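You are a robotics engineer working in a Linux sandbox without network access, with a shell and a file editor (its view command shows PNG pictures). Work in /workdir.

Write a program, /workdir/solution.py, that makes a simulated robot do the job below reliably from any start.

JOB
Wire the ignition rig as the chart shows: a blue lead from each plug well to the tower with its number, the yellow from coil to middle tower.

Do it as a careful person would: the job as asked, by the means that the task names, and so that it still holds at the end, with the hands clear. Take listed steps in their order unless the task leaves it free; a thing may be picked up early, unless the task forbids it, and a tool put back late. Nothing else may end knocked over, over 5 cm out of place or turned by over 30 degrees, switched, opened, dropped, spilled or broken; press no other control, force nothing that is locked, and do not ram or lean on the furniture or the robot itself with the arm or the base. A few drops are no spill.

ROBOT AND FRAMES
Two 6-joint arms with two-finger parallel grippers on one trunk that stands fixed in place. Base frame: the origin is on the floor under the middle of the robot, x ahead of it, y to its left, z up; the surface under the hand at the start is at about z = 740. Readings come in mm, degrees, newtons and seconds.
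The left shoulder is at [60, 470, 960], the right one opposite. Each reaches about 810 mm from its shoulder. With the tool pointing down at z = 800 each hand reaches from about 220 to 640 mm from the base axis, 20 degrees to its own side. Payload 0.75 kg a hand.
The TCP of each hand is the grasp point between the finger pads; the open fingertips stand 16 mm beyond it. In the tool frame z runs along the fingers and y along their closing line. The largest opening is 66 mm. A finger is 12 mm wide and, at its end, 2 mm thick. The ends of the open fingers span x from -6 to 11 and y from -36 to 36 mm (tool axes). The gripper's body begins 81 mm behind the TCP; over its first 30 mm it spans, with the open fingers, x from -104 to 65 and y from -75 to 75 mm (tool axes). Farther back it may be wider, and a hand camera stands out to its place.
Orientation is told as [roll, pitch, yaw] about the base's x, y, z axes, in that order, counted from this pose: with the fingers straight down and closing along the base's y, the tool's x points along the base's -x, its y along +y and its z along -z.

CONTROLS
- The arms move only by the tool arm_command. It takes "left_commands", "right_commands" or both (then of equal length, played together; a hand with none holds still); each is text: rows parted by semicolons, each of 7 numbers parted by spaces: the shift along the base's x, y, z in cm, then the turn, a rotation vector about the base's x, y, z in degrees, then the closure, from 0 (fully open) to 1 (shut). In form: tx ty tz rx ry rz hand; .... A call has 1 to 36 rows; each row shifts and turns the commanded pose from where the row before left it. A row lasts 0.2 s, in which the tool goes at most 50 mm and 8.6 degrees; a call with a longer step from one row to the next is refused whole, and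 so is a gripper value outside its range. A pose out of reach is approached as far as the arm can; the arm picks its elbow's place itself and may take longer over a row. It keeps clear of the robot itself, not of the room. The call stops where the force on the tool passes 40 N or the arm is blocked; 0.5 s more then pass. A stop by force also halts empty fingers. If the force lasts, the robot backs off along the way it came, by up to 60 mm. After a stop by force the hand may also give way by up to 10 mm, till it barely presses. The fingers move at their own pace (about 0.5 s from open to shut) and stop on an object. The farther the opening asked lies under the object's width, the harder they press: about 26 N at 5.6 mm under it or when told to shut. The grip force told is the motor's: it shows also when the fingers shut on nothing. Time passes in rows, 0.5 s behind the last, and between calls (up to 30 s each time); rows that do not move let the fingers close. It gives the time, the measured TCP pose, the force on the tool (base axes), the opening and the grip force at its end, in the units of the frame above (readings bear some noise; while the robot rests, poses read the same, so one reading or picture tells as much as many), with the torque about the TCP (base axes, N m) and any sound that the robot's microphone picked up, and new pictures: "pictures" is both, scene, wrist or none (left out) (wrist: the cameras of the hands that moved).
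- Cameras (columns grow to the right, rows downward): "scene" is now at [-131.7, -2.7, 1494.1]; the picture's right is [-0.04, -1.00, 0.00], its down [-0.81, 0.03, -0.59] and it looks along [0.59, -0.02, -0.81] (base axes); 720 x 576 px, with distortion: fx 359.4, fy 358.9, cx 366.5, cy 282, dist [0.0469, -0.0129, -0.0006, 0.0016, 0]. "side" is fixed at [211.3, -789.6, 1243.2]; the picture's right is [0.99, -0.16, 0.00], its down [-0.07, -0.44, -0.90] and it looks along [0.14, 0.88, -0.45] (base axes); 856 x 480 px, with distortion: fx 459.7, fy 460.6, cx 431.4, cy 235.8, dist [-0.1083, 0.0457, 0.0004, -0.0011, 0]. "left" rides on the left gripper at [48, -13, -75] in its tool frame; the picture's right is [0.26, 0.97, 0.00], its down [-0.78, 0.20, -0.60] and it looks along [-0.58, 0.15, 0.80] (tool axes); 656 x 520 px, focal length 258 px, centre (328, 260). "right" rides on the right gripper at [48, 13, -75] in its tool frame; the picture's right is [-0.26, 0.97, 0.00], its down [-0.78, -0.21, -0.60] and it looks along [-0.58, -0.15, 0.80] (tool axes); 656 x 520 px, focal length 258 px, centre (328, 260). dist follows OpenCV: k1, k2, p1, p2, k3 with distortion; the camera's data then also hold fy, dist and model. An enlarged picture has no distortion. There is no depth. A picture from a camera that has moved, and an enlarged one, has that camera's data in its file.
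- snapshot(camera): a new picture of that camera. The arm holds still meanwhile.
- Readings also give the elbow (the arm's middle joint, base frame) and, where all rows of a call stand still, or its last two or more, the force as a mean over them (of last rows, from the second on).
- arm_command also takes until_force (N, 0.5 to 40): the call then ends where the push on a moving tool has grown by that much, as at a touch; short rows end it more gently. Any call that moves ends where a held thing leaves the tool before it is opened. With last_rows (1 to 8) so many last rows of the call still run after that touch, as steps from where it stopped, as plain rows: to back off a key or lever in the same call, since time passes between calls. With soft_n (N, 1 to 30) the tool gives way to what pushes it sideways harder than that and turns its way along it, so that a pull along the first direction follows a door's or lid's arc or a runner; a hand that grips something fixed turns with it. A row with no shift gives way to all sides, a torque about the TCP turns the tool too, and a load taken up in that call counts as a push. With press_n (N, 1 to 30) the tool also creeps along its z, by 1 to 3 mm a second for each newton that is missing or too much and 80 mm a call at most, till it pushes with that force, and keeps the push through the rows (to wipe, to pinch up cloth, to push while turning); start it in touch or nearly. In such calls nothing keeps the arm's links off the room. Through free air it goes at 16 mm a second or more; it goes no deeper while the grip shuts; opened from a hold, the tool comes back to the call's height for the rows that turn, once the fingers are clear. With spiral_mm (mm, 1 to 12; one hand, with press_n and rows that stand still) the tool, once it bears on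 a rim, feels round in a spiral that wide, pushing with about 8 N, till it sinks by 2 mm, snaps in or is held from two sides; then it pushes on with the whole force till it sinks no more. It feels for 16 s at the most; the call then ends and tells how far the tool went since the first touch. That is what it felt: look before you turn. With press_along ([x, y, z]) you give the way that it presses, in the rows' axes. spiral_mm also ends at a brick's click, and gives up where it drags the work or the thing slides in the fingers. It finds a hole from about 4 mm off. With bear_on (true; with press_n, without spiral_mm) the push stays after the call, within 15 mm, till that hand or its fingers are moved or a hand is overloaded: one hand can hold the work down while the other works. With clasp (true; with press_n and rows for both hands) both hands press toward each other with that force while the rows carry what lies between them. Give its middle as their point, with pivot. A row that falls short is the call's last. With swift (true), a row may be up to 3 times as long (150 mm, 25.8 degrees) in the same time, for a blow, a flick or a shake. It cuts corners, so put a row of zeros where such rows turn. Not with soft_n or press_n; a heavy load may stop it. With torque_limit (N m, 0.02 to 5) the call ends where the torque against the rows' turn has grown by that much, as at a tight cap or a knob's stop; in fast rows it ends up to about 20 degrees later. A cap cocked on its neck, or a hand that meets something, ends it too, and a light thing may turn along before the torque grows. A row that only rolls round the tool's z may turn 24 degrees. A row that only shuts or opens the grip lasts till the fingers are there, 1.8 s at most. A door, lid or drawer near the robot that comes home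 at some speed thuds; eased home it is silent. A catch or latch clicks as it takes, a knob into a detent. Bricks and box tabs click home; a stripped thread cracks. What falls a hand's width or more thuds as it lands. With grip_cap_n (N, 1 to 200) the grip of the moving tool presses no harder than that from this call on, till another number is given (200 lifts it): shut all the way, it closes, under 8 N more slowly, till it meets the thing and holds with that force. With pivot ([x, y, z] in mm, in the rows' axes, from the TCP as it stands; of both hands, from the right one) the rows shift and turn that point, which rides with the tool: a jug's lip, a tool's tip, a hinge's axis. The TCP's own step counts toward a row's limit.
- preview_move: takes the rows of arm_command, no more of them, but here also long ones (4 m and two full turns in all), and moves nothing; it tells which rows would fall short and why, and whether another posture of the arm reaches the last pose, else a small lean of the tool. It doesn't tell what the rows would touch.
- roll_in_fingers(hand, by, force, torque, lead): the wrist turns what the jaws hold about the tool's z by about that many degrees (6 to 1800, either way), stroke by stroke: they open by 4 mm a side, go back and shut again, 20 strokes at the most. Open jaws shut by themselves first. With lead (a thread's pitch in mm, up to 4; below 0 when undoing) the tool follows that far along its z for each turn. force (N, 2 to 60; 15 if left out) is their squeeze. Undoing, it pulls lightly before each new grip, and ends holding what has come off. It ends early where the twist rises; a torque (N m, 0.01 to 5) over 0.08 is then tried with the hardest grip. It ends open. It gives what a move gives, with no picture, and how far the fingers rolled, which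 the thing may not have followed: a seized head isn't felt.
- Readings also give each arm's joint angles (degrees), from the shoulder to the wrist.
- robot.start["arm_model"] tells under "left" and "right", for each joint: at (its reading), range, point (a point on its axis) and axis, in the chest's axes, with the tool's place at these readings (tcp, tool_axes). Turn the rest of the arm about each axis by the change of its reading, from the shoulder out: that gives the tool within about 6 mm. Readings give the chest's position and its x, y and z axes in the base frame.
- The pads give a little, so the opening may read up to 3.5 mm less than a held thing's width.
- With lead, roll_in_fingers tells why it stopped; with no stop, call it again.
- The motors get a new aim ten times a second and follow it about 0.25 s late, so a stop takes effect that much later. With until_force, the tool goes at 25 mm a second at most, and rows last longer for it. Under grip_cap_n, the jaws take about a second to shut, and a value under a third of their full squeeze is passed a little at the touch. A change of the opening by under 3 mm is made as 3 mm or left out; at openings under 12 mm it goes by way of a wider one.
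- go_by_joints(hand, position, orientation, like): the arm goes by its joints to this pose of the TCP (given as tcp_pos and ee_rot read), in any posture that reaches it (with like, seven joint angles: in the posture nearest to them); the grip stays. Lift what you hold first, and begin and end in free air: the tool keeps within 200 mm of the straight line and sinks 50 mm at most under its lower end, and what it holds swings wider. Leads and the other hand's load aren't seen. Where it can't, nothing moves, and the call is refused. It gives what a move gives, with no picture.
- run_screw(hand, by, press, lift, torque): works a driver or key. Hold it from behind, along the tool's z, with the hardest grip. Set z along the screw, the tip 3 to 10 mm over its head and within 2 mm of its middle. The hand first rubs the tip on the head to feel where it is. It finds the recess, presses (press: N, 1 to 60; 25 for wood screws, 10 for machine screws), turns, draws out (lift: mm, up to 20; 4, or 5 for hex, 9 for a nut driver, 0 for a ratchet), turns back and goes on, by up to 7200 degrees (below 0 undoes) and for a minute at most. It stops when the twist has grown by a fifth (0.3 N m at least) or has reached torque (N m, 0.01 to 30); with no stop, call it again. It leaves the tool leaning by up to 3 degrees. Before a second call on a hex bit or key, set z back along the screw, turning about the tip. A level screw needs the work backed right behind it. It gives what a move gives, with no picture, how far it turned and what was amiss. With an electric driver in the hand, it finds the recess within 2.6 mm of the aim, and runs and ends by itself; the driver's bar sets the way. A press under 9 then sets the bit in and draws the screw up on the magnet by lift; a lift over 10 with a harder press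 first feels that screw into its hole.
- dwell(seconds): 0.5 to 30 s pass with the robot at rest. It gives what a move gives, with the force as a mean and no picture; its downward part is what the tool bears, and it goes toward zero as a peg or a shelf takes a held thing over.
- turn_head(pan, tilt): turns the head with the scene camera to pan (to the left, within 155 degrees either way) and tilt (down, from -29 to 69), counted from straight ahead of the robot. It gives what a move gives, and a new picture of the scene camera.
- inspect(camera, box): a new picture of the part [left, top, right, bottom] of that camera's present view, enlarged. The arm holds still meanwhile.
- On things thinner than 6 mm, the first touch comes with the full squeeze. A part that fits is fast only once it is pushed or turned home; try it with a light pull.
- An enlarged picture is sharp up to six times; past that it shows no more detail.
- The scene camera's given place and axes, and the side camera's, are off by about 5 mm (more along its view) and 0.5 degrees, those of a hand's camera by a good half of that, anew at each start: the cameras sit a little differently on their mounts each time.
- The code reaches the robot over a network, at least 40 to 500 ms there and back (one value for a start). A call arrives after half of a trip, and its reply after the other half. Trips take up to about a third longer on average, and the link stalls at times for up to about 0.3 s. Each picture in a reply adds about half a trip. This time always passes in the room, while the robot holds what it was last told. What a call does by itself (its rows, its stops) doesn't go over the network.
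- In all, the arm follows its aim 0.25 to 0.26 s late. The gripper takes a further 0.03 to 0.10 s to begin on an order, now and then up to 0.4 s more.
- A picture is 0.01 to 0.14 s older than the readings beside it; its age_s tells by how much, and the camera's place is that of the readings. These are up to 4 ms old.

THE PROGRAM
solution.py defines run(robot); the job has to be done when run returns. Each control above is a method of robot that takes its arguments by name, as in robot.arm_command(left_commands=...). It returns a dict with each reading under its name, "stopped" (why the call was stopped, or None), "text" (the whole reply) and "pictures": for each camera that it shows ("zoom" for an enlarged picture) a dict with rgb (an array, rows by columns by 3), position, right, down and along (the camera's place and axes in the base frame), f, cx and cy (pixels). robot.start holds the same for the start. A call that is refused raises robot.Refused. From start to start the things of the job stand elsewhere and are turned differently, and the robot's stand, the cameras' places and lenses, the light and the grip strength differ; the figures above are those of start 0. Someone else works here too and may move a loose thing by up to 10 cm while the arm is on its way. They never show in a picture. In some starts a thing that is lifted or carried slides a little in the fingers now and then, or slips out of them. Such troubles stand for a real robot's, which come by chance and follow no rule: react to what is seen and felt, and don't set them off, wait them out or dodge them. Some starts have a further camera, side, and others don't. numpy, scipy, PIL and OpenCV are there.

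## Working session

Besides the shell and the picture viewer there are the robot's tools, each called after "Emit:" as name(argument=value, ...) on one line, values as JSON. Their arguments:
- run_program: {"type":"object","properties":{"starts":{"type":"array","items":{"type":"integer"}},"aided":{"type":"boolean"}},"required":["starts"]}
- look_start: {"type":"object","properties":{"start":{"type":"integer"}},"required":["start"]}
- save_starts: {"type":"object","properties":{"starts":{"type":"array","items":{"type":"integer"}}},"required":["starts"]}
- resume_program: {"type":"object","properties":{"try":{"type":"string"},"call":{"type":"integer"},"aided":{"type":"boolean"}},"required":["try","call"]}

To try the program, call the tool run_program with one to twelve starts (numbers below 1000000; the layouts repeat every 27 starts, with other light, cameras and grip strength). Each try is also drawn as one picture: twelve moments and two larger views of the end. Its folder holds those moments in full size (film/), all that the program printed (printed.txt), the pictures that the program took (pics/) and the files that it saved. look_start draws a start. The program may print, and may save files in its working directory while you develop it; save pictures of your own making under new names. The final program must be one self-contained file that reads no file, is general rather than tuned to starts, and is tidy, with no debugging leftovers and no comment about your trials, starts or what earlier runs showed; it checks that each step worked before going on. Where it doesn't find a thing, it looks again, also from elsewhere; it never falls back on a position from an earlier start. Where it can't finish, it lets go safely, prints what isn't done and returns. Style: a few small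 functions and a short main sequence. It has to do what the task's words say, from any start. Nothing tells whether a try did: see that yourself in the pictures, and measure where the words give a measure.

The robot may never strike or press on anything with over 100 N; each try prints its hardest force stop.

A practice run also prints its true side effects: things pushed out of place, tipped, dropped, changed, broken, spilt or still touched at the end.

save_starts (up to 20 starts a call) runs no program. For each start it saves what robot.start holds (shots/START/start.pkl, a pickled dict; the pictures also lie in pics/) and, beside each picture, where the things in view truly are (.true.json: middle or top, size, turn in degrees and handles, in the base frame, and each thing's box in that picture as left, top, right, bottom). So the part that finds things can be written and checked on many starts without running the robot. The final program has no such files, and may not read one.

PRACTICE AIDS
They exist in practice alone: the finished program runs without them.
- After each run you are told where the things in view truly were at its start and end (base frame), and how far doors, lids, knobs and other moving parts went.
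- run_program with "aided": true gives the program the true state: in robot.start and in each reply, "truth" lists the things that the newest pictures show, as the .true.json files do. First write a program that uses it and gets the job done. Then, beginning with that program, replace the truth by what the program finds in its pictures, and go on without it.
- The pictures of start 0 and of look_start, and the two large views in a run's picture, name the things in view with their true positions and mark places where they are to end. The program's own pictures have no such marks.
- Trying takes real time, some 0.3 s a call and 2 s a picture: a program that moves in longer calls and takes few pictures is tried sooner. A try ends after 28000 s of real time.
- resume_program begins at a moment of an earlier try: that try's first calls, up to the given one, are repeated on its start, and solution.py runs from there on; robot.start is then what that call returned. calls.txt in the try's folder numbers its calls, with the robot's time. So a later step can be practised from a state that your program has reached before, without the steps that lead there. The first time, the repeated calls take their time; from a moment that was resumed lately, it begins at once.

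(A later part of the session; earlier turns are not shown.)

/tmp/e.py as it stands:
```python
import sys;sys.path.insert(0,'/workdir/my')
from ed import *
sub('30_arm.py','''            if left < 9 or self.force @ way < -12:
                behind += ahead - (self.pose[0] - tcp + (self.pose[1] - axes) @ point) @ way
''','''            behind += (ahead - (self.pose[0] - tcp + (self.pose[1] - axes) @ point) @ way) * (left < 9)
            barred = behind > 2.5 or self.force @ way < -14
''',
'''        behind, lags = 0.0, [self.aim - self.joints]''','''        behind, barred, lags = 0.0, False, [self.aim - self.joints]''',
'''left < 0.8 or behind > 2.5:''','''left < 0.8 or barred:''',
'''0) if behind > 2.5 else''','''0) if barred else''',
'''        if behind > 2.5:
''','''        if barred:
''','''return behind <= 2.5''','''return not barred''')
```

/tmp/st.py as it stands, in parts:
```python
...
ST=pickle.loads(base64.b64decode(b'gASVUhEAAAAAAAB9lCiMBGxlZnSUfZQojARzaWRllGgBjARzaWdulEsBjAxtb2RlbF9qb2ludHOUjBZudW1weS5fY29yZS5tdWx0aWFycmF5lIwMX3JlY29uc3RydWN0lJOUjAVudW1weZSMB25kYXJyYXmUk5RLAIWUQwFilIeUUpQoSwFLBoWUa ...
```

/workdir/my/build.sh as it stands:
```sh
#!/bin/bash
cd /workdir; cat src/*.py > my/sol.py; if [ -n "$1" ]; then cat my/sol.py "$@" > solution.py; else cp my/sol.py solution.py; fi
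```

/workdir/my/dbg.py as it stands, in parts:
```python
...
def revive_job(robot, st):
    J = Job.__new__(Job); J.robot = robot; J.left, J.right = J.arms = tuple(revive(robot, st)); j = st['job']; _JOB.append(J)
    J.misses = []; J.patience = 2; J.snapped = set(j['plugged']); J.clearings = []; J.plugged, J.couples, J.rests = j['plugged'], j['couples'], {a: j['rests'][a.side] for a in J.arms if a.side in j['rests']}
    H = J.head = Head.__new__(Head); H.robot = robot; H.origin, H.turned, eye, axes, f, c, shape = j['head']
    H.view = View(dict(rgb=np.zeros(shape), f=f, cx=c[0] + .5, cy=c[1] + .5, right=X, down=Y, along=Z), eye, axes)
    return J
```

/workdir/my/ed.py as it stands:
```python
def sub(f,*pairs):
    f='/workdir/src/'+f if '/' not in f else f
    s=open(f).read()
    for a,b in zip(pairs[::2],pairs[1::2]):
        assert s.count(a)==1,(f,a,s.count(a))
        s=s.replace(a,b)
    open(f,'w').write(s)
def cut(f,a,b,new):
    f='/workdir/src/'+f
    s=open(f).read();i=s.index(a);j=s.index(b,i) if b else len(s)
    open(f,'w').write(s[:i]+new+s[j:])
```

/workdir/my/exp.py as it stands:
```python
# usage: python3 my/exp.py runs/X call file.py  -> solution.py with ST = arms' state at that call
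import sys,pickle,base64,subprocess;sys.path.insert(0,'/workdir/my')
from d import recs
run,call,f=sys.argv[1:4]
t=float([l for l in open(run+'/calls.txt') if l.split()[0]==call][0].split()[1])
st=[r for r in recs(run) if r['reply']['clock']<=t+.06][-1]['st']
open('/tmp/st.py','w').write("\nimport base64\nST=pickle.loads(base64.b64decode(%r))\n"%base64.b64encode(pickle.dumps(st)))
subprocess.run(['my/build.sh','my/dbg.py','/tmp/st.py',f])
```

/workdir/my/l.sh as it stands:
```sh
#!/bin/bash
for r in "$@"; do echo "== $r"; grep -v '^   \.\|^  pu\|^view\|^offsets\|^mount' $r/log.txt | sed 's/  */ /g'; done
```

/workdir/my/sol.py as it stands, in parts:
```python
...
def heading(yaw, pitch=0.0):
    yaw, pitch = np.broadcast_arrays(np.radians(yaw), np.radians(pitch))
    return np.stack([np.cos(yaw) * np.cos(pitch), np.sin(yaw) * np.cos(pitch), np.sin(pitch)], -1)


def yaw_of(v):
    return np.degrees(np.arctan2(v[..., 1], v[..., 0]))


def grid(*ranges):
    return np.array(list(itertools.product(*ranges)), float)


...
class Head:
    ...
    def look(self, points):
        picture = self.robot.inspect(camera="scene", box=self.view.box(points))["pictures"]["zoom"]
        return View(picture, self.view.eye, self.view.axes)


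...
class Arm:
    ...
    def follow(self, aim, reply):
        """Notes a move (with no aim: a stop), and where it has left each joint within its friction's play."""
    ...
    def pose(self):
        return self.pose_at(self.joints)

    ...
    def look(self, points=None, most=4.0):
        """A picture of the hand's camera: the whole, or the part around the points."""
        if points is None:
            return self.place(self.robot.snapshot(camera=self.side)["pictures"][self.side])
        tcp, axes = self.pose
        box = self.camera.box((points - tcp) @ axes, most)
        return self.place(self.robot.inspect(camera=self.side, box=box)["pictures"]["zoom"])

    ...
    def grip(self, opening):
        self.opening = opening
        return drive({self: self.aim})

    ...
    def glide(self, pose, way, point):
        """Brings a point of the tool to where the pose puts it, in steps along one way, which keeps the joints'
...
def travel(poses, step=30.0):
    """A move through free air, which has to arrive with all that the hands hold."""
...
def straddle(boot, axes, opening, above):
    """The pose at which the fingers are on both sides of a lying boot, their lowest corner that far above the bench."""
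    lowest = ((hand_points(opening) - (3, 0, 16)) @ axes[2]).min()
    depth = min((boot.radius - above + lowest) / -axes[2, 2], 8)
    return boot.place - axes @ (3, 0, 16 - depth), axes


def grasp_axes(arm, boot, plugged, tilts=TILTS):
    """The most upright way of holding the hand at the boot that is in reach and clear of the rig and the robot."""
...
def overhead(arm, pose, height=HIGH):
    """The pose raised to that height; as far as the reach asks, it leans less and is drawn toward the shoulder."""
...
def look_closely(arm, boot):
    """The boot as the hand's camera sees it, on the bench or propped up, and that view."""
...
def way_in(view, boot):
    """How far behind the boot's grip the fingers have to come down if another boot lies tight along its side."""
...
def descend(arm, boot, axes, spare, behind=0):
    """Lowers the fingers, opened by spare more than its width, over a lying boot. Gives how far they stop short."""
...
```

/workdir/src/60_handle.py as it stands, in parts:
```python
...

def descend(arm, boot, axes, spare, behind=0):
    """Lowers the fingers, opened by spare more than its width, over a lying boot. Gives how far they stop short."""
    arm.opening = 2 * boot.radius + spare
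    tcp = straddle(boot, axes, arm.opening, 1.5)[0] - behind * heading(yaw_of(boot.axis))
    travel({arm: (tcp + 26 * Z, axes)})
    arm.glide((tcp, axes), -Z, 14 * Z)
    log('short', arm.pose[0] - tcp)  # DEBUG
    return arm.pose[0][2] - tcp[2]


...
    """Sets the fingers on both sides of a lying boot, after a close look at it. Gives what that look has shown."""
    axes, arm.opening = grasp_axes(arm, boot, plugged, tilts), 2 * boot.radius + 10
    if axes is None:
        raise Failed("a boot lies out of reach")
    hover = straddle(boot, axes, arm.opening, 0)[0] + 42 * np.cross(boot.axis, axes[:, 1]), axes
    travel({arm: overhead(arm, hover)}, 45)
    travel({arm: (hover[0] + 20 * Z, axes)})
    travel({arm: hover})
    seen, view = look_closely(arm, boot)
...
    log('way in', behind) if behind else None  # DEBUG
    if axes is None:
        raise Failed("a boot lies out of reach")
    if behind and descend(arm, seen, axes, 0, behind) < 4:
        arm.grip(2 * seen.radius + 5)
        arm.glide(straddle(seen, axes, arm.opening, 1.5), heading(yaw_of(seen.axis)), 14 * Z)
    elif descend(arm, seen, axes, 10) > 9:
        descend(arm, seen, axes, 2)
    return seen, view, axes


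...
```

```bash
cd /workdir && my/l.sh runs/068_start217 | cut -c1-200 | head -90; echo; my/l.sh runs/043_start217 | grep -A14 '^take 41' | cut -c1-200
```

```text
== runs/068_start217
check 4
survey 1 2 bb(-241,316)83 bb(-270,366)91 bg(-249,-122)-81 yg(-247,155)95 yg(-212,-172)-81 bg(-196,-163)-72
take 2 right gray [-215.5 -172. 9.2] off [-2.8 0.4 0.7] yaw -81 pitch 1 q 0.38 [0.04, -0.34, -0.94]
way in 38
short [2.3 2. 6.3]
short [-3.1 -3.2 7.3]
laden False True [ 30.7 21.3 130.8 -31.7 41.1 132. ]
held [ 7. 2.2 10.6] 10.00
sight 3 tower middle held [ 3. -0.6 11.3] tilt 19 dtip [-4.4 -0.6 -0.5] 0.34 socket [0.2 0. 0.8] 0.23 gap 15.10
sight 4 tower middle held [ 3.2 -0.5 11. ] tilt 19 dtip [ 0.2 0.1 -0.3] 0.33 socket [0. 0.1 0.6] 0.24 gap 15.10
SNAP 14 [14.8 0.2 0. ] [15.5 0.4 -0.3]
check 5
survey 5 2 bb(-270,366)90 bg(-249,-122)-81 bb(-224,103)89
take 6 right gray [-145.1 -259.9 -0.8] off [ 1.2 -4.2 -0.9] yaw -94 pitch -14 q 0.39 [-0.03, -0.09, -1.0]
short [-0.7 -0.1 0.1]
laden False True [ 2.6 25.9 123.2 -11.3 32.7 99.6]
held [3.1 1. 8.6] 9.90
sight 7 coil held [ 3.1 -0.5 8.2] tilt 18 dtip [-0.3 -0.8 -1.4] 0.36 socket [-0. 0. 1.1] 0.15 gap 15.10
sight 8 coil held [ 3.2 -0.5 8.1] tilt 18 dtip [ 0.1 0. -0. ] 0.36 socket [-0. 0.2 1.1] 0.16 gap 15.10
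SNAP 17 [16.1 0.2 -0.1] [16.4 0.2 -0.6]
check 6
survey 9 4 bb(-270,366)90 bg(-249,-122)-81 bb(-227,103)88
doubts [[-2.0], [18.0]]
covered [False, False]
tug right (array([-182., -186., 0.]), -90)
take 10 right gray [ -92.5 -291.1 -54.6] off [10.4 21. -9.5] yaw 8 pitch -46 q 0.13 [-0.29, 0.06, -0.95]
take 11 right gray [ -92.3 -293.9 -33.4] off [10.6 18.3 11.6] yaw -5 pitch 39 q 0.12 [-0.29, 0.06, -0.95]
TROUBLE a boot doesn't lie where it seemed to
check 6
survey 12 4 bb(-270,367)90 bb(-227,103)89 bg(-249,-122)-81
doubts [[-2.0], [18.0]]
covered [False, False]
tug right (array([-182., -186., 0.]), -90)
take 13 right gray [ -97.7 -290.7 -37.4] off [ 1.2 20.3 6.3] yaw 7 pitch -33 q 0.12 [-0.28, 0.07, -0.96]
take 14 right gray [ -89.7 -289.4 -38.5] off [ 9.2 21.6 5.2] yaw -12 pitch 27 q 0.10 [-0.28, 0.07, -0.96]
TROUBLE a boot doesn't lie where it seemed to
check 6
survey 15 4 bb(-270,366)90 bg(-249,-122)-82 bb(-227,103)88
doubts [[-1.9], [18.0]]
covered [False, False]
tug left (array([-205., 430., 0.]), 90)
take 16 left black [-226.3 102.5 9.2] off [ 1.2 -1.2 0.8] yaw 88 pitch 1 q 0.35 [0.07, 0.04, -1.0]
short [ 1.6 -1. 4.6]
laden False True [ 60.7 48.5 72.9 5.9 48.1 145.4]
held [2.1 0. 9.7] 11.40
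EVENT 837.5 {'stopped': 'stopped in row 12 (left hand): the force on the tool passed its limit at 41 N (the readings are from after the stop); the commanded pose is now the
check 6
survey 17 4 bb(-270,366)90 bg(-252,-122)-81 bb(-228,213)89
doubts [[-1.9], [18.0]]
covered [False, False]
take 18 right gray [-233.8 -276.4 -3.5] off [ 3. 7.7 14.2] yaw -92 pitch -33 q 0.24 [0.01, 0.09, -1.0]
short [-0.6 0.1 -0.5]
laden False True [-15.6 20. 140.9 30.1 26.1 42.3]
held [3.1 0.4 9.1] 9.70
take 19 left black [-230. 211.3 9.3] off [-2. -1.9 0.5] yaw 89 pitch 1 q 0.44 [-0.01, 0.39, -0.92]
short [0.6 0.1 0.8]
laden False True [ 61.7 49.7 73. -12. 74.3 155.8]
held [ 3.6 0.9 10.3] 11.20
sight 20 tower 1 held [ 3.2 -0.5 4.1] tilt -6 dtip [ -1.8 -1. -20.4] 0.32 socket [0.4 1.4 3.1] 0.08 gap 14.50
TROUBLE a boot sits badly in the fingers
EVENT 917.0 {'stopped': 'stopped in row 1 (right hand): the force on the tool passed its limit at 52 N (the readings are from after the stop); the commanded pose is now the
check 6
survey 21 2 bb(-270,366)90 bg(-249,-122)-81 bb(-214,396)90 bg(-186,-93)-89
doubts [[-1.8, 7.9], [15.7, 2.1]]
covered [False, False]
take 22 left black [-216.5 395.6 9.4] off [-1.8 -0.7 0.9] yaw 91 pitch 1 q 0.44 [0.0, 0.34, -0.94]
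short [ 0. -0.4 0.9]
laden False True [ 46.4 30.3 113.7 -19.3 51.5 151.3]
held [ 2.7 1.8 10.8] 11.40
take 23 right gray [-190.9 -91.6 12.5] off [-4.5 1.6 4.1] yaw -87 pitch -7 q 0.38 [-0.02, -0.28, -0.96]
short [0.7 0.5 0.1]
laden False True [ 35.4 26.8 117.7 -16.3 44.4 128.9]
held [ 1.8 -1.9 10.2] 10.00
sight 24 tower 1 held [ 2.1 -0.6 9.8] tilt 21 dtip [ 0.4 -0.8 -0.1] 0.34 socket [0.2 0.3 0.4] 0.26 gap 15.30
SNAP 17 [13.8 -0.5 0.1] [15.2 -0.4 0.1]
sight 25 well 1 held [ 2.9 1. 10. ] tilt 20 dtip [ 0.4 1.3 -0.3] 0.32 socket [ 0.3 -0.3 0.5] 0.19 gap 17.20
SNAP 11 [25.5 0.8 -1.5] [26.2 0.7 -2. ]
check 8
survey 26 2 bb(-270,366)91 bg(-249,-122)-81
doubts [[-1.9]]
covered [False]
take 27 left black [-271.8 366.3 9.6] off [-1.4 -0.7 1. ] yaw 92 pitch 1 q 0.44 [-0.0, 0.33, -0.94]
short [ 0.4 -1.5 0.6]
laden False True [ 55.8 29. 116.5 -15.5 51.6 158.8]
held [ 2. 2.1 10.6] 11.60
take 28 right gray [-252.7 -121.8 9.6] off [-2.9 0.9 1.2] yaw -83 pitch 1 q 0.40 [0.05, -0.33, -0.94]
short [1. 1.4 0.4]
laden False True [ 42.3 23. 129.4 -25.9 43.4 140. ]
held [ 1.8 1. 11.4] 10.20

take 41 right gray [-215.4 -171.5 9.6] off [-2.7 0.8 1.1] yaw -81 pitch 1 q 0.39 [0.05, -0.33, -0.94]
EVENT 596.3 {'stopped': 'stopped in row 1 (right hand): the force on the tool passed its limit at 54 N (the readings are from after the stop); the commanded pose is now the
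laden False True [ 30.7 21.5 128.7 -30.4 42.7 130.3]
EVENT 600.1 {'stopped': 'stopped in row 1 (right hand): the force on the tool passed its limit at 54 N (the readings are from after the stop); the commanded pose is now the
held [ 6.5 -7.2 21.3] 9.50
TROUBLE the fingers hold a boot by its top only
check 4
survey 42 2 yg(-100,-171)-66 yg(-234,128)113 bg(-139,-159)-76 bb(-270,366)91 bg(-249,-122)-81 bb(-228,320)92
take 43 right gray [-104.8 -170. 12.5] off [-4.6 2. 4.3] yaw -65 pitch -6 q 0.40 [0.09, -0.26, -0.96]
laden False True [ 19.7 31.5 108.5 -22.7 41.6 96.2]
held [3.2 0.2 9.8] 10.00
sight 44 tower middle held [-17.8 -0.1 9.7] tilt 24 dtip [-20. -0.3 2.5] 0.16 socket [ 0.3 5.4 -4.5] 0.36 gap 10.00
TROUBLE a boot sits badly in the fingers
check 4
survey 45 2 yg(-218,-145)-113 bb(-270,367)90 bb(-253,264)95 bg(-252,-123)-84 yg(-54,155)62 bg(-171,-218)-80
```

```bash
cd /workdir && grep -A32 '^take 2 ' runs/068_start217/log.txt | sed 's/  */ /g' | cut -c1-150; cat > my/e45.py <<'E'
def shot(robot, A, tag):
    v = A.look(A.pose[0] + grid((-35,35),(-35,35),(-20,0)))
    cv2.imwrite('h%s.png' % tag, np.uint8(v.rgb[:, :, ::-1]))
    r = robot.snapshot(camera='scene')
    T = r['truth']; T = T['things'] if isinstance(T, dict) else T
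    C = [(np.array(t['centre']) - A.origin) @ A.turned for t in T if 'boot' in t['name']]
    print(tag, A.pose[0], A.gap, A.force, *[c for c in C if np.linalg.norm(c - A.pose[0]) < 75])
def start(robot):
    J = revive_job(robot, ST)
    for A in J.arms: A.follow(None, robot.start); A.held = None; A.opening = 27
    J.plugged = {"tower 2", "well 2", "tower 4", "well 4"}; J.snapped = set(J.plugged); J.rests = {}
    arm = J.right if BOOT.kind == 'gray' else J.left
    boot = BOOT
    axes, arm.opening = grasp_axes(arm, boot, J.plugged), 27
    hover = straddle(boot, axes, arm.opening, 0)[0] + 42 * np.cross(boot.axis, axes[:, 1]), axes
    travel({arm: overhead(arm, hover)}, 45)
    travel({arm: (hover[0] + 20 * Z, axes)})
    travel({arm: hover})
    seen, view = look_closely(arm, boot)
    return J, arm, seen, grasp_axes(arm, seen, J.plugged), way_in(view, seen)
def run(robot):
    J, arm, seen, axes, behind = start(robot)
    print(behind, descend(arm, seen, axes, 13 - 2 * seen.radius, behind))
    shot(robot, arm, 1)
    arm.grip(2 * seen.radius + 7)
    shot(robot, arm, 2)
    print(arm.glide(straddle(seen, axes, arm.opening, 1.5), heading(yaw_of(seen.axis)), 14 * Z))
    shot(robot, arm, 3)
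    arm.grip(2 * seen.radius + 1)
    arm.glide(straddle(seen, axes, 16, 1), -Z, 14 * Z)
    arm.grip(0)
    travel({arm: (arm.pose[0] + 30 * Z, axes)})
    shot(robot, arm, 4)
E
echo "BOOT = Boot('gray', (-212, -172, 8.5), heading(-81))" | cat - my/e45.py > /tmp/e.py; python3 my/exp.py runs/043_start217 413 /tmp/e.py; cat my/h.py
```

```text
take 2 right gray [-215.5 -172. 9.2] off [-2.8 0.4 0.7] yaw -81 pitch 1 q 0.38 [0.04, -0.34, -0.94]
way in 38
 . 592.3 r [-222.3 -134.7 47. ] lag [ 0.2 1.3 -0.4 0.1 -0.3 0.3] F [-3.2 -3.8 1.7] gap 17.50 
 . 593.1 r [-221.8 -133.4 34.2] lag [ 0.1 1.3 0.4 -0. -0.6 0. ] F [1.1 1.2 2.5] gap 17.50 
 . 593.9 r [-221.7 -132.8 29.2] lag [-0.1 1.5 -0.1 -0.3 -1.1 0.4] F [-3.2 -2. 5.7] gap 17.50 
 . 594.8 r [-220. -131.8 27. ] lag [-0.2 1.9 -0.1 -0.1 -1.2 0.2] F [-3.6 0. 12.8] gap 17.00 
 . 595.6 r [-219.2 -131.4 26.4] lag [-0.3 2.3 0.7 0.1 -1.2 -0.2] F [-1.7 2.1 25.6] gap 16.70 
 . 596.4 r [-219.3 -131.3 26.7] lag [-0. 1.4 -0.2 0.1 -0.7 0. ] F [-4.4 -1.9 14.5] gap 16.70 
short [2.3 2. 6.3]
 . 597.4 r [-215.6 -167.9 44.6] lag [-0.4 -1.6 0.6 -0.3 0.5 -0.5] F [ 3.4 2.2 -3. ] gap 26.70 
 . 598.2 r [-218.3 -174.3 32.5] lag [-0. 0.9 0.3 -0.7 -0.3 0.9] F [-1.6 1.4 6.1] gap 26.40 
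 . 599.1 r [-218.8 -174. 28.2] lag [ 0.2 1.1 0.3 -1. -1.4 0.7] F [-7.9 -1.6 20.1] gap 25.00 
 . 599.9 r [-218.8 -174.1 27.6] lag [-0. 0.8 0.3 -0.6 -0.2 0.6] F [-6.3 1.5 12.8] gap 25.70 
short [-3.1 -3.2 7.3]
laden False True [ 30.7 21.3 130.8 -31.7 41.1 132. ]
 . 600.9 r [-218.7 -175.5 25.2] lag [ 0.2 0.4 0.2 -0.4 0.2 0.6] F [0.3 1.4 1.8] gap 17.70 
 . 601.8 r [-217.9 -174.9 21.6] lag [ 0.5 0.3 -0.5 -0.3 0.1 0.3] F [-5.6 -5.7 8.6] gap 17.20 
 . 602.6 r [-217.5 -174.8 21.5] lag [ 0.6 0.7 -0.8 -0.3 -0.1 0.4] F [-7.5 -7.3 14.6] gap 16.80 
 . 603.5 r [-217.2 -174.7 21.7] lag [ 0.4 0.4 -0.4 -0.2 0. 0.2] F [-7.2 -6.2 10.5] gap 17.20 
 . 605.2 r [-215. -174. 21.6] lag [ 0.4 0.2 -0.1 0.2 -0. 0.3] F [-1. -5.9 6.6] gap 10.00 
held [ 7. 2.2 10.6] 10.00
 . 606.6 r [-215.5 -212.4 70.7] lag [-0.9 -0.8 0.2 -0.1 0.9 -0.5] F [ 3.5 3.3 -2.1] gap 10.00 
 . 610.4 r [-233.1 -228.6 381.2] lag [ 0.3 -1.6 0.2 0. 0. 0.3] F [-1.1 1.2 -4.2] gap 10.00 
 . 613.9 r [-124.5 -119.4 371.2] lag [ 0.3 -0.7 0.6 -0.2 -1.6 -0.6] F [-4.2 -3.7 -4. ] gap 10.00 
 . 617.3 r [-94.8 15.9 322.8] lag [ 0.2 -1.6 1. -0.1 -0.7 0. ] F [-6.1 -3.9 -3.2] gap 10.00 
 . 618.9 r [-87.1 40.8 242.2] lag [ 0.7 -1. 0.6 -0.4 -0.5 0.6] F [0.7 1.5 1.6] gap 10.00 
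 . 620.6 r [-87.2 81.7 155.9] lag [ 0.1 -1.3 0.2 -0.3 0. 0.4] F [-2.3 -2.1 1. ] gap 10.00 
 . 622.0 r [-85.3 76. 100.2] lag [-0.9 -1.1 0.9 0.5 -0. -1.2] F [0.6 2.2 1.1] gap 10.00 
 . 624.4 r [-77.7 16.9 90.5] lag [ 0.4 -3.2 -0.1 -1.3 0.4 1.6] F [ 4.8 4.5 -1.6] gap 10.00 
 . 626.6 r [-70.4 -3.3 105.9] lag [ 0.2 -1.5 0.2 1.6 -0.8 -0.7] F [ 1.5 -0.1 -2.6] gap 10.00 
 . 627.6 r [-73.5 2.1 93.8] lag [-0. 1.1 1. 0. -0.6 -0.2] F [ 1.2 -0.9 0.8] gap 10.00 
 . 628.4 r [-61.9 0.8 90.5] lag [-0.4 1.1 -0.6 -0.1 0. -0. ] F [-4.5 -4.1 -0.1] gap 11.90 
 . 629.7 r [-51.4 0.2 91.4] lag [-0.3 0.9 -0.2 -0.1 -0.2 -0. ] F [-5.6 -4.8 0.3] gap 15.10 
import sys,glob;sys.path.insert(0,'/workdir/my')
from d import *
F=[f for r in sys.argv[2:] for f in sorted(glob.glob('/workdir/runs/%s_*/h*.png'%r))]
mont([label(cv2.imread(f),f[14:17]+f[-6:-4]) for f in F],int(sys.argv[1]),w=380)
```

Emit:
resume_program(try="043_start217", call=413, aided=true)

```text
start 217: the program ran to its end; ended at 606 s after 33 calls; force stops 0; side effects: ign lead4 b is still touched; picture: runs/069_start217/film.png
truly, at the start (base frame, mm): ignition lead middle [283.0, -52.0, 745.0]; plug boot middle [273.0, 203.0, 749.0], turned -174.0 degrees; tower boot middle [293.0, -301.0, 748.0], turned 2.0 degrees; ignition lead middle [349.0, 64.0, 745.0]; plug boot middle [369.0, 317.0, 749.0], turned -11.0 degrees; tower boot middle [364.0, -184.0, 748.0], turned 13.0 degrees; ignition lead middle [415.0, -103.0, 749.0]; plug boot middle [526.0, 122.0, 759.0], turned -82.0 degrees; tower boot middle [372.0, -345.0, 748.0], turned 180.0 degrees; ignition lead middle [510.0, -91.0, 745.0]; plug boot middle [508.0, 164.0, 749.0], turned 4.0 degrees; tower boot middle [479.0, -337.0, 748.0],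 turned 168.0 degrees; coil lead middle [594.0, -108.0, 768.0]; tower boot middle [466.0, -3.0, 749.0], turned -137.0 degrees; tower boot middle [727.0, -185.0, 830.0], turned 67.0 degrees; flange nut middle [435.0, 330.0, 746.0], turned -90.0 degrees
truly, at the end (base frame, mm): ignition lead middle [276.0, -52.0, 745.0]; plug boot middle [273.0, 203.0, 749.0], turned -178.0 degrees; tower boot middle [293.0, -301.0, 748.0], turned -172.0 degrees; ignition lead middle [300.0, -101.0, 754.0]; plug boot middle [301.0, 152.0, 750.0], turned 174.0 degrees; tower boot middle [355.0, -341.0, 750.0], turned 19.0 degrees; ignition lead middle [411.0, -23.0, 777.0]; plug boot middle [536.0, 100.0, 802.0], turned 91.0 degrees; tower boot middle [530.0, -149.0, 792.0], turned 96.0 degrees; ignition lead middle [402.0, -118.0, 776.0]; plug boot middle [536.0, -40.0, 802.0], turned -91.0 degrees; tower boot middle [530.0, -201.0, 792.0], turned -107.0 degrees; coil lead middle [311.0, -186.0, 753.0]; tower boot middle [297.0, -18.0, 749.0], turned 148.0 degrees; tower boot middle [329.0, -353.0, 774.0], turned 39.0 degrees; large tappet middle [310.0, 435.0, 754.0], turned -90.0 degrees
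38 0.8271259737300696
1 [-220.4 -133.2   21.4] 12.9 [-5.8 -2.3  8.1] [-252.4 -128.8   10.1] [-192.4 -165.7   14.2] [-214.4 -177.8   11.2]
2 [-220.  -132.8   21.4] 24.0 [-3.6 -1.1  3.1] [-252.4 -128.8   10.1] [-183.4 -163.7   13.2] [-214.4 -178.8   11.2]
True
3 [-215.5 -170.5   21.3] 24.0 [2.1 4.7 2.5] [-252.4 -128.8   10.1] [-188.4 -168.7   10.2] [-214.4 -178.8   11.2]
4 [-215.3 -173.7   45.7] 10.0 [-0.9 -1.  -2.8] [-252.4 -128.8   10.1] [-190.4 -168.7   12.2] [-216.4 -180.7   36.2]
```

```bash
cd /workdir && echo "BOOT = Boot('gray', (-229, -167, 8.5), heading(-92))" | cat - my/e45.py > /tmp/e.py; python3 my/exp.py runs/060_start8118 250 /tmp/e.py
```

```text
(no output)
```

Emit:
resume_program(try="059_start8118", call=257, aided=true)

```text
start 8118: the program ran to its end; ended at 422 s after 28 calls; force stops 0; side effects: ign lead4 b is still touched; picture: runs/070_start8118/film.png
truly, at the start (base frame, mm): ignition lead middle [248.0, 34.0, 745.0]; plug boot middle [245.0, 289.0, 749.0], turned -176.0 degrees; tower boot middle [251.0, -216.0, 748.0], turned 0.0 degrees; ignition lead middle [281.0, -49.0, 745.0]; plug boot middle [284.0, 206.0, 749.0], turned -177.0 degrees; tower boot middle [278.0, -299.0, 748.0], turned -1.0 degrees; ignition lead middle [332.0, 31.0, 745.0]; plug boot middle [323.0, 286.0, 749.0], turned -174.0 degrees; tower boot middle [341.0, -218.0, 748.0], turned 1.0 degrees; ignition lead middle [438.0, -35.0, 745.0]; plug boot middle [464.0, 219.0, 749.0], turned 176.0 degrees; tower boot middle [413.0, -283.0, 748.0], turned -5.0 degrees; coil lead middle [430.0, -18.0, 748.0]; tower boot middle [419.0, 151.0, 748.0], turned 3.0 degrees; tower boot middle [445.0, -187.0, 749.0], turned -159.0 degrees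; flange nut middle [385.0, 380.0, 746.0], turned -90.0 degrees
truly, at the end (base frame, mm): ignition lead middle [249.0, 33.0, 745.0]; plug boot middle [245.0, 289.0, 750.0], turned -179.0 degrees; tower boot middle [252.0, -216.0, 749.0], turned 1.0 degrees; ignition lead middle [282.0, -56.0, 745.0]; plug boot middle [284.0, 199.0, 750.0], turned 180.0 degrees; tower boot middle [287.0, -306.0, 748.0], turned -177.0 degrees; ignition lead middle [352.0, -69.0, 773.0]; plug boot middle [486.0, 10.0, 802.0], turned 42.0 degrees; tower boot middle [480.0, -151.0, 792.0], turned -100.0 degrees; ignition lead middle [362.0, 28.0, 777.0]; plug boot middle [486.0, 150.0, 802.0], turned 90.0 degrees; tower boot middle [480.0, -99.0, 792.0], turned 92.0 degrees; coil lead middle [264.0, -128.0, 760.0]; tower boot middle [258.0, 41.0, 749.0], turned -175.0 degrees; tower boot middle [263.0, -297.0, 778.0], turned -5.0 degrees; flange nut middle [385.0, 430.0, 746.0], turned -90.0 degrees
28 0.311945723941939
1 [-229.7 -138.3   25.8] 13.5 [-2.6 -2.1  2.5] [-240.8  -94.3   12.2] [-217.  -177.4   12.4] [-234.  -174.3   15.4]
2 [-229.7 -138.3   25.3] 24.5 [-2.5 -1.5  2.2] [-243.8  -94.3   12.2] [-211.  -177.4   12.4] [-233.  -175.3   12.4]
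True
3 [-231.8 -166.8   25.6] 24.1 [ 0.5  4.8 -0.1] [-243.8  -94.3   12.2] [-209.  -184.4   11.4] [-233.  -175.3   12.4]
4 [-230.5 -168.5   54.1] 10.1 [-0.1 -0.5 -3.5] [-209.  -184.4   11.4] [-233.  -175.3   41.4]
```

```bash
cd /workdir && echo "BOOT = Boot('gray', (-63, -125, 8.5), heading(-74))" | cat - my/e45.py > /tmp/e.py; python3 my/exp.py runs/028_start17 219 /tmp/e.py
```

```text
(no output)
```

Emit:
resume_program(try="028_start17", call=219, aided=true)

```text
start 17: the program ran to its end; ended at 363 s after 25 calls; force stops 0; side effects: ign lead4 b is still touched; picture: runs/071_start17/film.png
truly, at the start (base frame, mm): ignition lead middle [242.0, -54.0, 745.0]; plug boot middle [227.0, 200.0, 749.0], turned -172.0 degrees; tower boot middle [253.0, -304.0, 748.0], turned 4.0 degrees; ignition lead middle [299.0, 90.0, 745.0]; plug boot middle [328.0, 343.0, 749.0], turned 177.0 degrees; tower boot middle [260.0, -157.0, 748.0], turned -9.0 degrees; ignition lead middle [279.0, 18.0, 747.0]; plug boot middle [231.0, 268.0, 749.0], turned 12.0 degrees; tower boot middle [316.0, -229.0, 748.0], turned -172.0 degrees; ignition lead middle [411.0, -37.0, 745.0]; plug boot middle [380.0, 216.0, 749.0], turned -169.0 degrees; tower boot middle [445.0, -284.0, 748.0], turned 7.0 degrees; coil lead middle [390.0, -90.0, 745.0]; tower boot middle [378.0, 79.0, 748.0], turned -175.0 degrees; tower boot middle [401.0, -259.0, 748.0], turned 2.0 degrees; flange nut middle [385.0, 380.0, 746.0], turned -90.0 degrees
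truly, at the end (base frame, mm): ignition lead middle [243.0, -54.0, 745.0]; plug boot middle [227.0, 200.0, 750.0], turned -173.0 degrees; tower boot middle [238.0, -303.0, 749.0], turned -2.0 degrees; ignition lead middle [352.0, -71.0, 776.0]; plug boot middle [486.0, 10.0, 802.0], turned 89.0 degrees; tower boot middle [480.0, -151.0, 792.0], turned -92.0 degrees; ignition lead middle [252.0, -83.0, 733.0]; plug boot middle [108.0, 22.0, 593.0], turned 73.0 degrees; tower boot middle [403.0, -262.0, 748.0], turned -150.0 degrees; ignition lead middle [361.0, 27.0, 777.0]; plug boot middle [486.0, 150.0, 802.0], turned -93.0 degrees; tower boot middle [480.0, -99.0, 792.0], turned 92.0 degrees; coil lead middle [396.0, -91.0, 758.0]; tower boot middle [374.0, 76.0, 749.0], turned -174.0 degrees; tower boot middle [430.0, -256.0, 777.0], turned 18.0 degrees; flange nut middle [385.0, 430.0, 746.0], turned -90.0 degrees
28 0.12714156697533596
1 [ -74.3 -100.3   20.3] 13.3 [-3.5 -3.5  2.1] [ -82.2 -137.9   11. ] [ -62.2 -133.8   11. ]
2 [-73.6 -98.9  20. ] 24.4 [-2.8 -2.7  1.4] [ -82.2 -137.9   11. ] [ -62.2 -133.8   11. ]
True
3 [ -67.2 -126.6   19.6] 24.4 [ 3.9  4.4 -1.9] [ -85.2 -139.9   11. ] [ -62.2 -133.8   11. ]
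4 [ -64.9 -127.2   48.6] 10.1 [ 3.7  2.7 -1.9] [ -85.2 -139.9   11. ] [ -58.2 -133.8   40. ]
```

```bash
cd /workdir && echo "BOOT = Boot('black', (-180, 555, 8.5), heading(82))" | cat - my/e45.py > /tmp/e.py; python3 my/exp.py runs/027_start28 226 /tmp/e.py
```

```text
(no output)
```

Emit:
resume_program(try="027_start28", call=226, aided=true)

```text
start 28: the program ran to its end; ended at 377 s after 22 calls; force stops 0; side effects: ign lead1 a is still touched; picture: runs/072_start28/film.png
truly, at the start (base frame, mm): ignition lead middle [283.0, -52.0, 745.0]; plug boot middle [273.0, 203.0, 749.0], turned -174.0 degrees; tower boot middle [293.0, -301.0, 748.0], turned 2.0 degrees; ignition lead middle [349.0, 64.0, 745.0]; plug boot middle [369.0, 317.0, 749.0], turned -11.0 degrees; tower boot middle [364.0, -184.0, 748.0], turned 13.0 degrees; ignition lead middle [415.0, -103.0, 749.0]; plug boot middle [526.0, 122.0, 759.0], turned -82.0 degrees; tower boot middle [372.0, -345.0, 748.0], turned 180.0 degrees; ignition lead middle [510.0, -91.0, 745.0]; plug boot middle [508.0, 164.0, 749.0], turned 4.0 degrees; tower boot middle [479.0, -337.0, 748.0], turned 168.0 degrees; coil lead middle [594.0, -108.0, 768.0]; tower boot middle [466.0, -3.0, 749.0], turned -137.0 degrees; tower boot middle [727.0, -185.0, 830.0], turned 67.0 degrees
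truly, at the end (base frame, mm): ignition lead middle [283.0, -52.0, 745.0]; plug boot middle [273.0, 203.0, 749.0], turned -174.0 degrees; tower boot middle [293.0, -301.0, 748.0], turned 2.0 degrees; ignition lead middle [350.0, 135.0, 754.0]; plug boot middle [367.0, 387.0, 781.0], turned -7.0 degrees; tower boot middle [374.0, -111.0, 749.0], turned -166.0 degrees; ignition lead middle [345.0, 112.0, 748.0]; plug boot middle [385.0, 364.0, 750.0], turned 169.0 degrees; tower boot middle [343.0, -136.0, 749.0], turned 4.0 degrees; ignition lead middle [411.0, -22.0, 777.0]; plug boot middle [536.0, 100.0, 802.0], turned 89.0 degrees; tower boot middle [530.0, -149.0, 792.0], turned -101.0 degrees; coil lead middle [427.0, -174.0, 749.0]; tower boot middle [423.0, -5.0, 749.0], turned 1.0 degrees; tower boot middle [422.0, -344.0, 748.0], turned 179.0 degrees; flange nut middle [435.0, 380.0, 746.0], turned -90.0 degrees
0 11.701227637062122
1 [-183.   551.2   33. ] 12.5 [-3.   1.1 16.3] [-175.3  563.5   13. ] [-159.2  539.5   12.9]
2 [-182.6  551.2   33.4] 25.7 [ 0.9 -1.1 -0. ] [-173.3  563.5   13. ] [-153.2  538.6   12.9]
True
3 [-182.6  551.2   33.4] 25.7 [ 0.9 -1.1 -0. ] [-173.3  563.5   13. ] [-153.2  538.6   12.9]
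4 [-183.2  550.5   52.7] 11.6 [ 3.3 -2.  -4. ] [-174.3  562.4   45. ] [-156.2  539.6   13.9]
```

```bash
cd /workdir && python3 - <<'E'
import sys;sys.path.insert(0,'my')
from ed import *
sub('60_handle.py','''def descend(arm, boot, axes, spare, behind=0):
    """Lowers the fingers, opened by spare more than its width, over a lying boot. Gives how far they stop short."""
    arm.opening = 2 * boot.radius + spare
    tcp = straddle(boot, axes, arm.opening, 1.5)[0]''','''def descend(arm, boot, axes, opening, behind=0):
    """Lowers the fingers over a lying boot, or over its cable that far behind. Gives how far they stop short."""
    arm.opening = opening
    tcp = straddle(boot, axes, opening, 1.5)[0]''',
'''    if behind and descend(arm, seen, axes, 0, behind) < 4:
        arm.grip(2 * seen.radius + 5)
''','''    if behind and descend(arm, seen, axes, 13, behind) < 4:
        arm.grip(2 * seen.radius + 7)  # pushes the other lead aside
''','''    elif descend(arm, seen, axes, 10) > 9:
        descend(arm, seen, axes, 2)
''','''    elif descend(arm, seen, axes, 2 * seen.radius + 10) > 9:
        descend(arm, seen, axes, 2 * seen.radius + 2)
''')
E
my/final.sh; cp solution.py my/final_073.py; cp -r src src_073; sed -n '/^def way_in/,/^def draw_back/p' solution.py
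```

```text
lines 1489 max 120 trailing []
unused []
unused attrs set()
undefined set()
longest [(20, 'push_home'), (21, 'find_boots'), (21, 'outline'), (22, 'glide'), (27, 'wire_yellow')]
1207:                print(f"Setback: {trouble}.")
1489:    print("Not plugged: " + ", ".join(missing) if missing else "All five leads are plugged in.")
def way_in(view, boot):
    """How far behind the boot's grip the fingers have to come down if another boot lies tight along its side."""
    r, _, b = cv2.split(cv2.GaussianBlur(view.rgb, (0, 0), 1.5) + 12)
    warmth, frame = np.log(r / b), np.array([boot.axis, unit(np.cross(Z, boot.axis)), Z])
    own = np.median(view.sample(warmth, boot.place + grid(range(-8, 12, 4), (-3, 0, 3), [6])[None] @ frame))

    def rubber(alongs, gap):
        beside = np.array([grid(alongs, side * (boot.radius + gap + np.array([0, 2, 4])), [4]) for side in (-1, 1)])
        unlike = np.abs(view.sample(warmth, boot.place + beside @ frame) - own)
        return (unlike < 0.2 * (np.percentile(warmth, 75) - own)).mean(1).max()

    if boot.place[1] < EDGE + 15 or rubber(range(-4, 13, 4), 3) < 0.78:
        return 0
    return next((behind for behind in (28, 38, 48) if rubber(np.array([-4, 0, 4]) - behind, 5) < 0.5), 0)


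def descend(arm, boot, axes, opening, behind=0):
    """Lowers the fingers over a lying boot, or over its cable that far behind. Gives how far they stop short."""
    arm.opening = opening
    tcp = straddle(boot, axes, opening, 1.5)[0] - behind * heading(yaw_of(boot.axis))
    travel({arm: (tcp + 26 * Z, axes)})
    arm.glide((tcp, axes), -Z, 14 * Z)
    return arm.pose[0][2] - tcp[2]


def reach_around(arm, boot, plugged, tilts, may_slide=False):
    """Sets the fingers on both sides of a lying boot, after a close look at it. Gives what that look has shown."""
    axes, arm.opening = grasp_axes(arm, boot, plugged, tilts), 2 * boot.radius + 10
    if axes is None:
        raise Failed("a boot lies out of reach")
    hover = straddle(boot, axes, arm.opening, 0)[0] + 42 * np.cross(boot.axis, axes[:, 1]), axes
    travel({arm: overhead(arm, hover)}, 45)
    travel({arm: (hover[0] + 20 * Z, axes)})
    travel({arm: hover})
    seen, view = look_closely(arm, boot)
    axes, behind = grasp_axes(arm, seen, plugged, tilts), way_in(view, seen) if may_slide else 0
    if axes is None:
        raise Failed("a boot lies out of reach")
    if behind and descend(arm, seen, axes, 13, behind) < 4:
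        arm.grip(2 * seen.radius + 7)  # pushes the other lead aside
        arm.glide(straddle(seen, axes, arm.opening, 1.5), heading(yaw_of(seen.axis)), 14 * Z)
    elif descend(arm, seen, axes, 2 * seen.radius + 10) > 9:
        descend(arm, seen, axes, 2 * seen.radius + 2)
    return seen, view, axes


def take(arm, boot, plugged, tilts, may_slide):
    """Grips a boot where it lies. A cable on its tip, which would ride along, is first pushed off with the fingers."""
    seen, view, axes = reach_around(arm, boot, plugged, tilts, may_slide)
    way = heading(yaw_of(seen.axis))
    beyond = arm.pose[0] + (seen.reach + 5) * way + 2 * Z, axes
    if laden(view, seen) and not under_loop(seen, plugged) and arm.reaches(beyond) and clearance(beyond, plugged) > 3:
        arm.glide(beyond, way, 14 * Z)
        travel({arm: (beyond[0] - 15 * way + 40 * Z, axes)}, 15)
        seen, _, axes = reach_around(arm, boot, plugged, tilts)
    arm.grip(2 * seen.radius + 1)
    arm.glide(straddle(seen, axes, 16, 1), -Z, 14 * Z)
    tcp, axes = arm.pose
    arm.grip(0)
    if not 7 < arm.gap < 2 * seen.radius - 2:
        raise Failed("the fingers have missed a boot")
    arm.held = Boot(seen.kind, (seen.place - tcp) @ axes * (1, 0, 1), seen.axis @ axes * (1, 0, 1))
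    if arm.held.place[2] > 17.5:
        raise Failed("the fingers hold a boot by its top only")


def draw_back(arm):
```

```bash
cd /workdir && my/build.sh my/dbg.py && df -h /workdir | tail -1
```

```text
/dev/vda        252G   14G   68G  17% /
```

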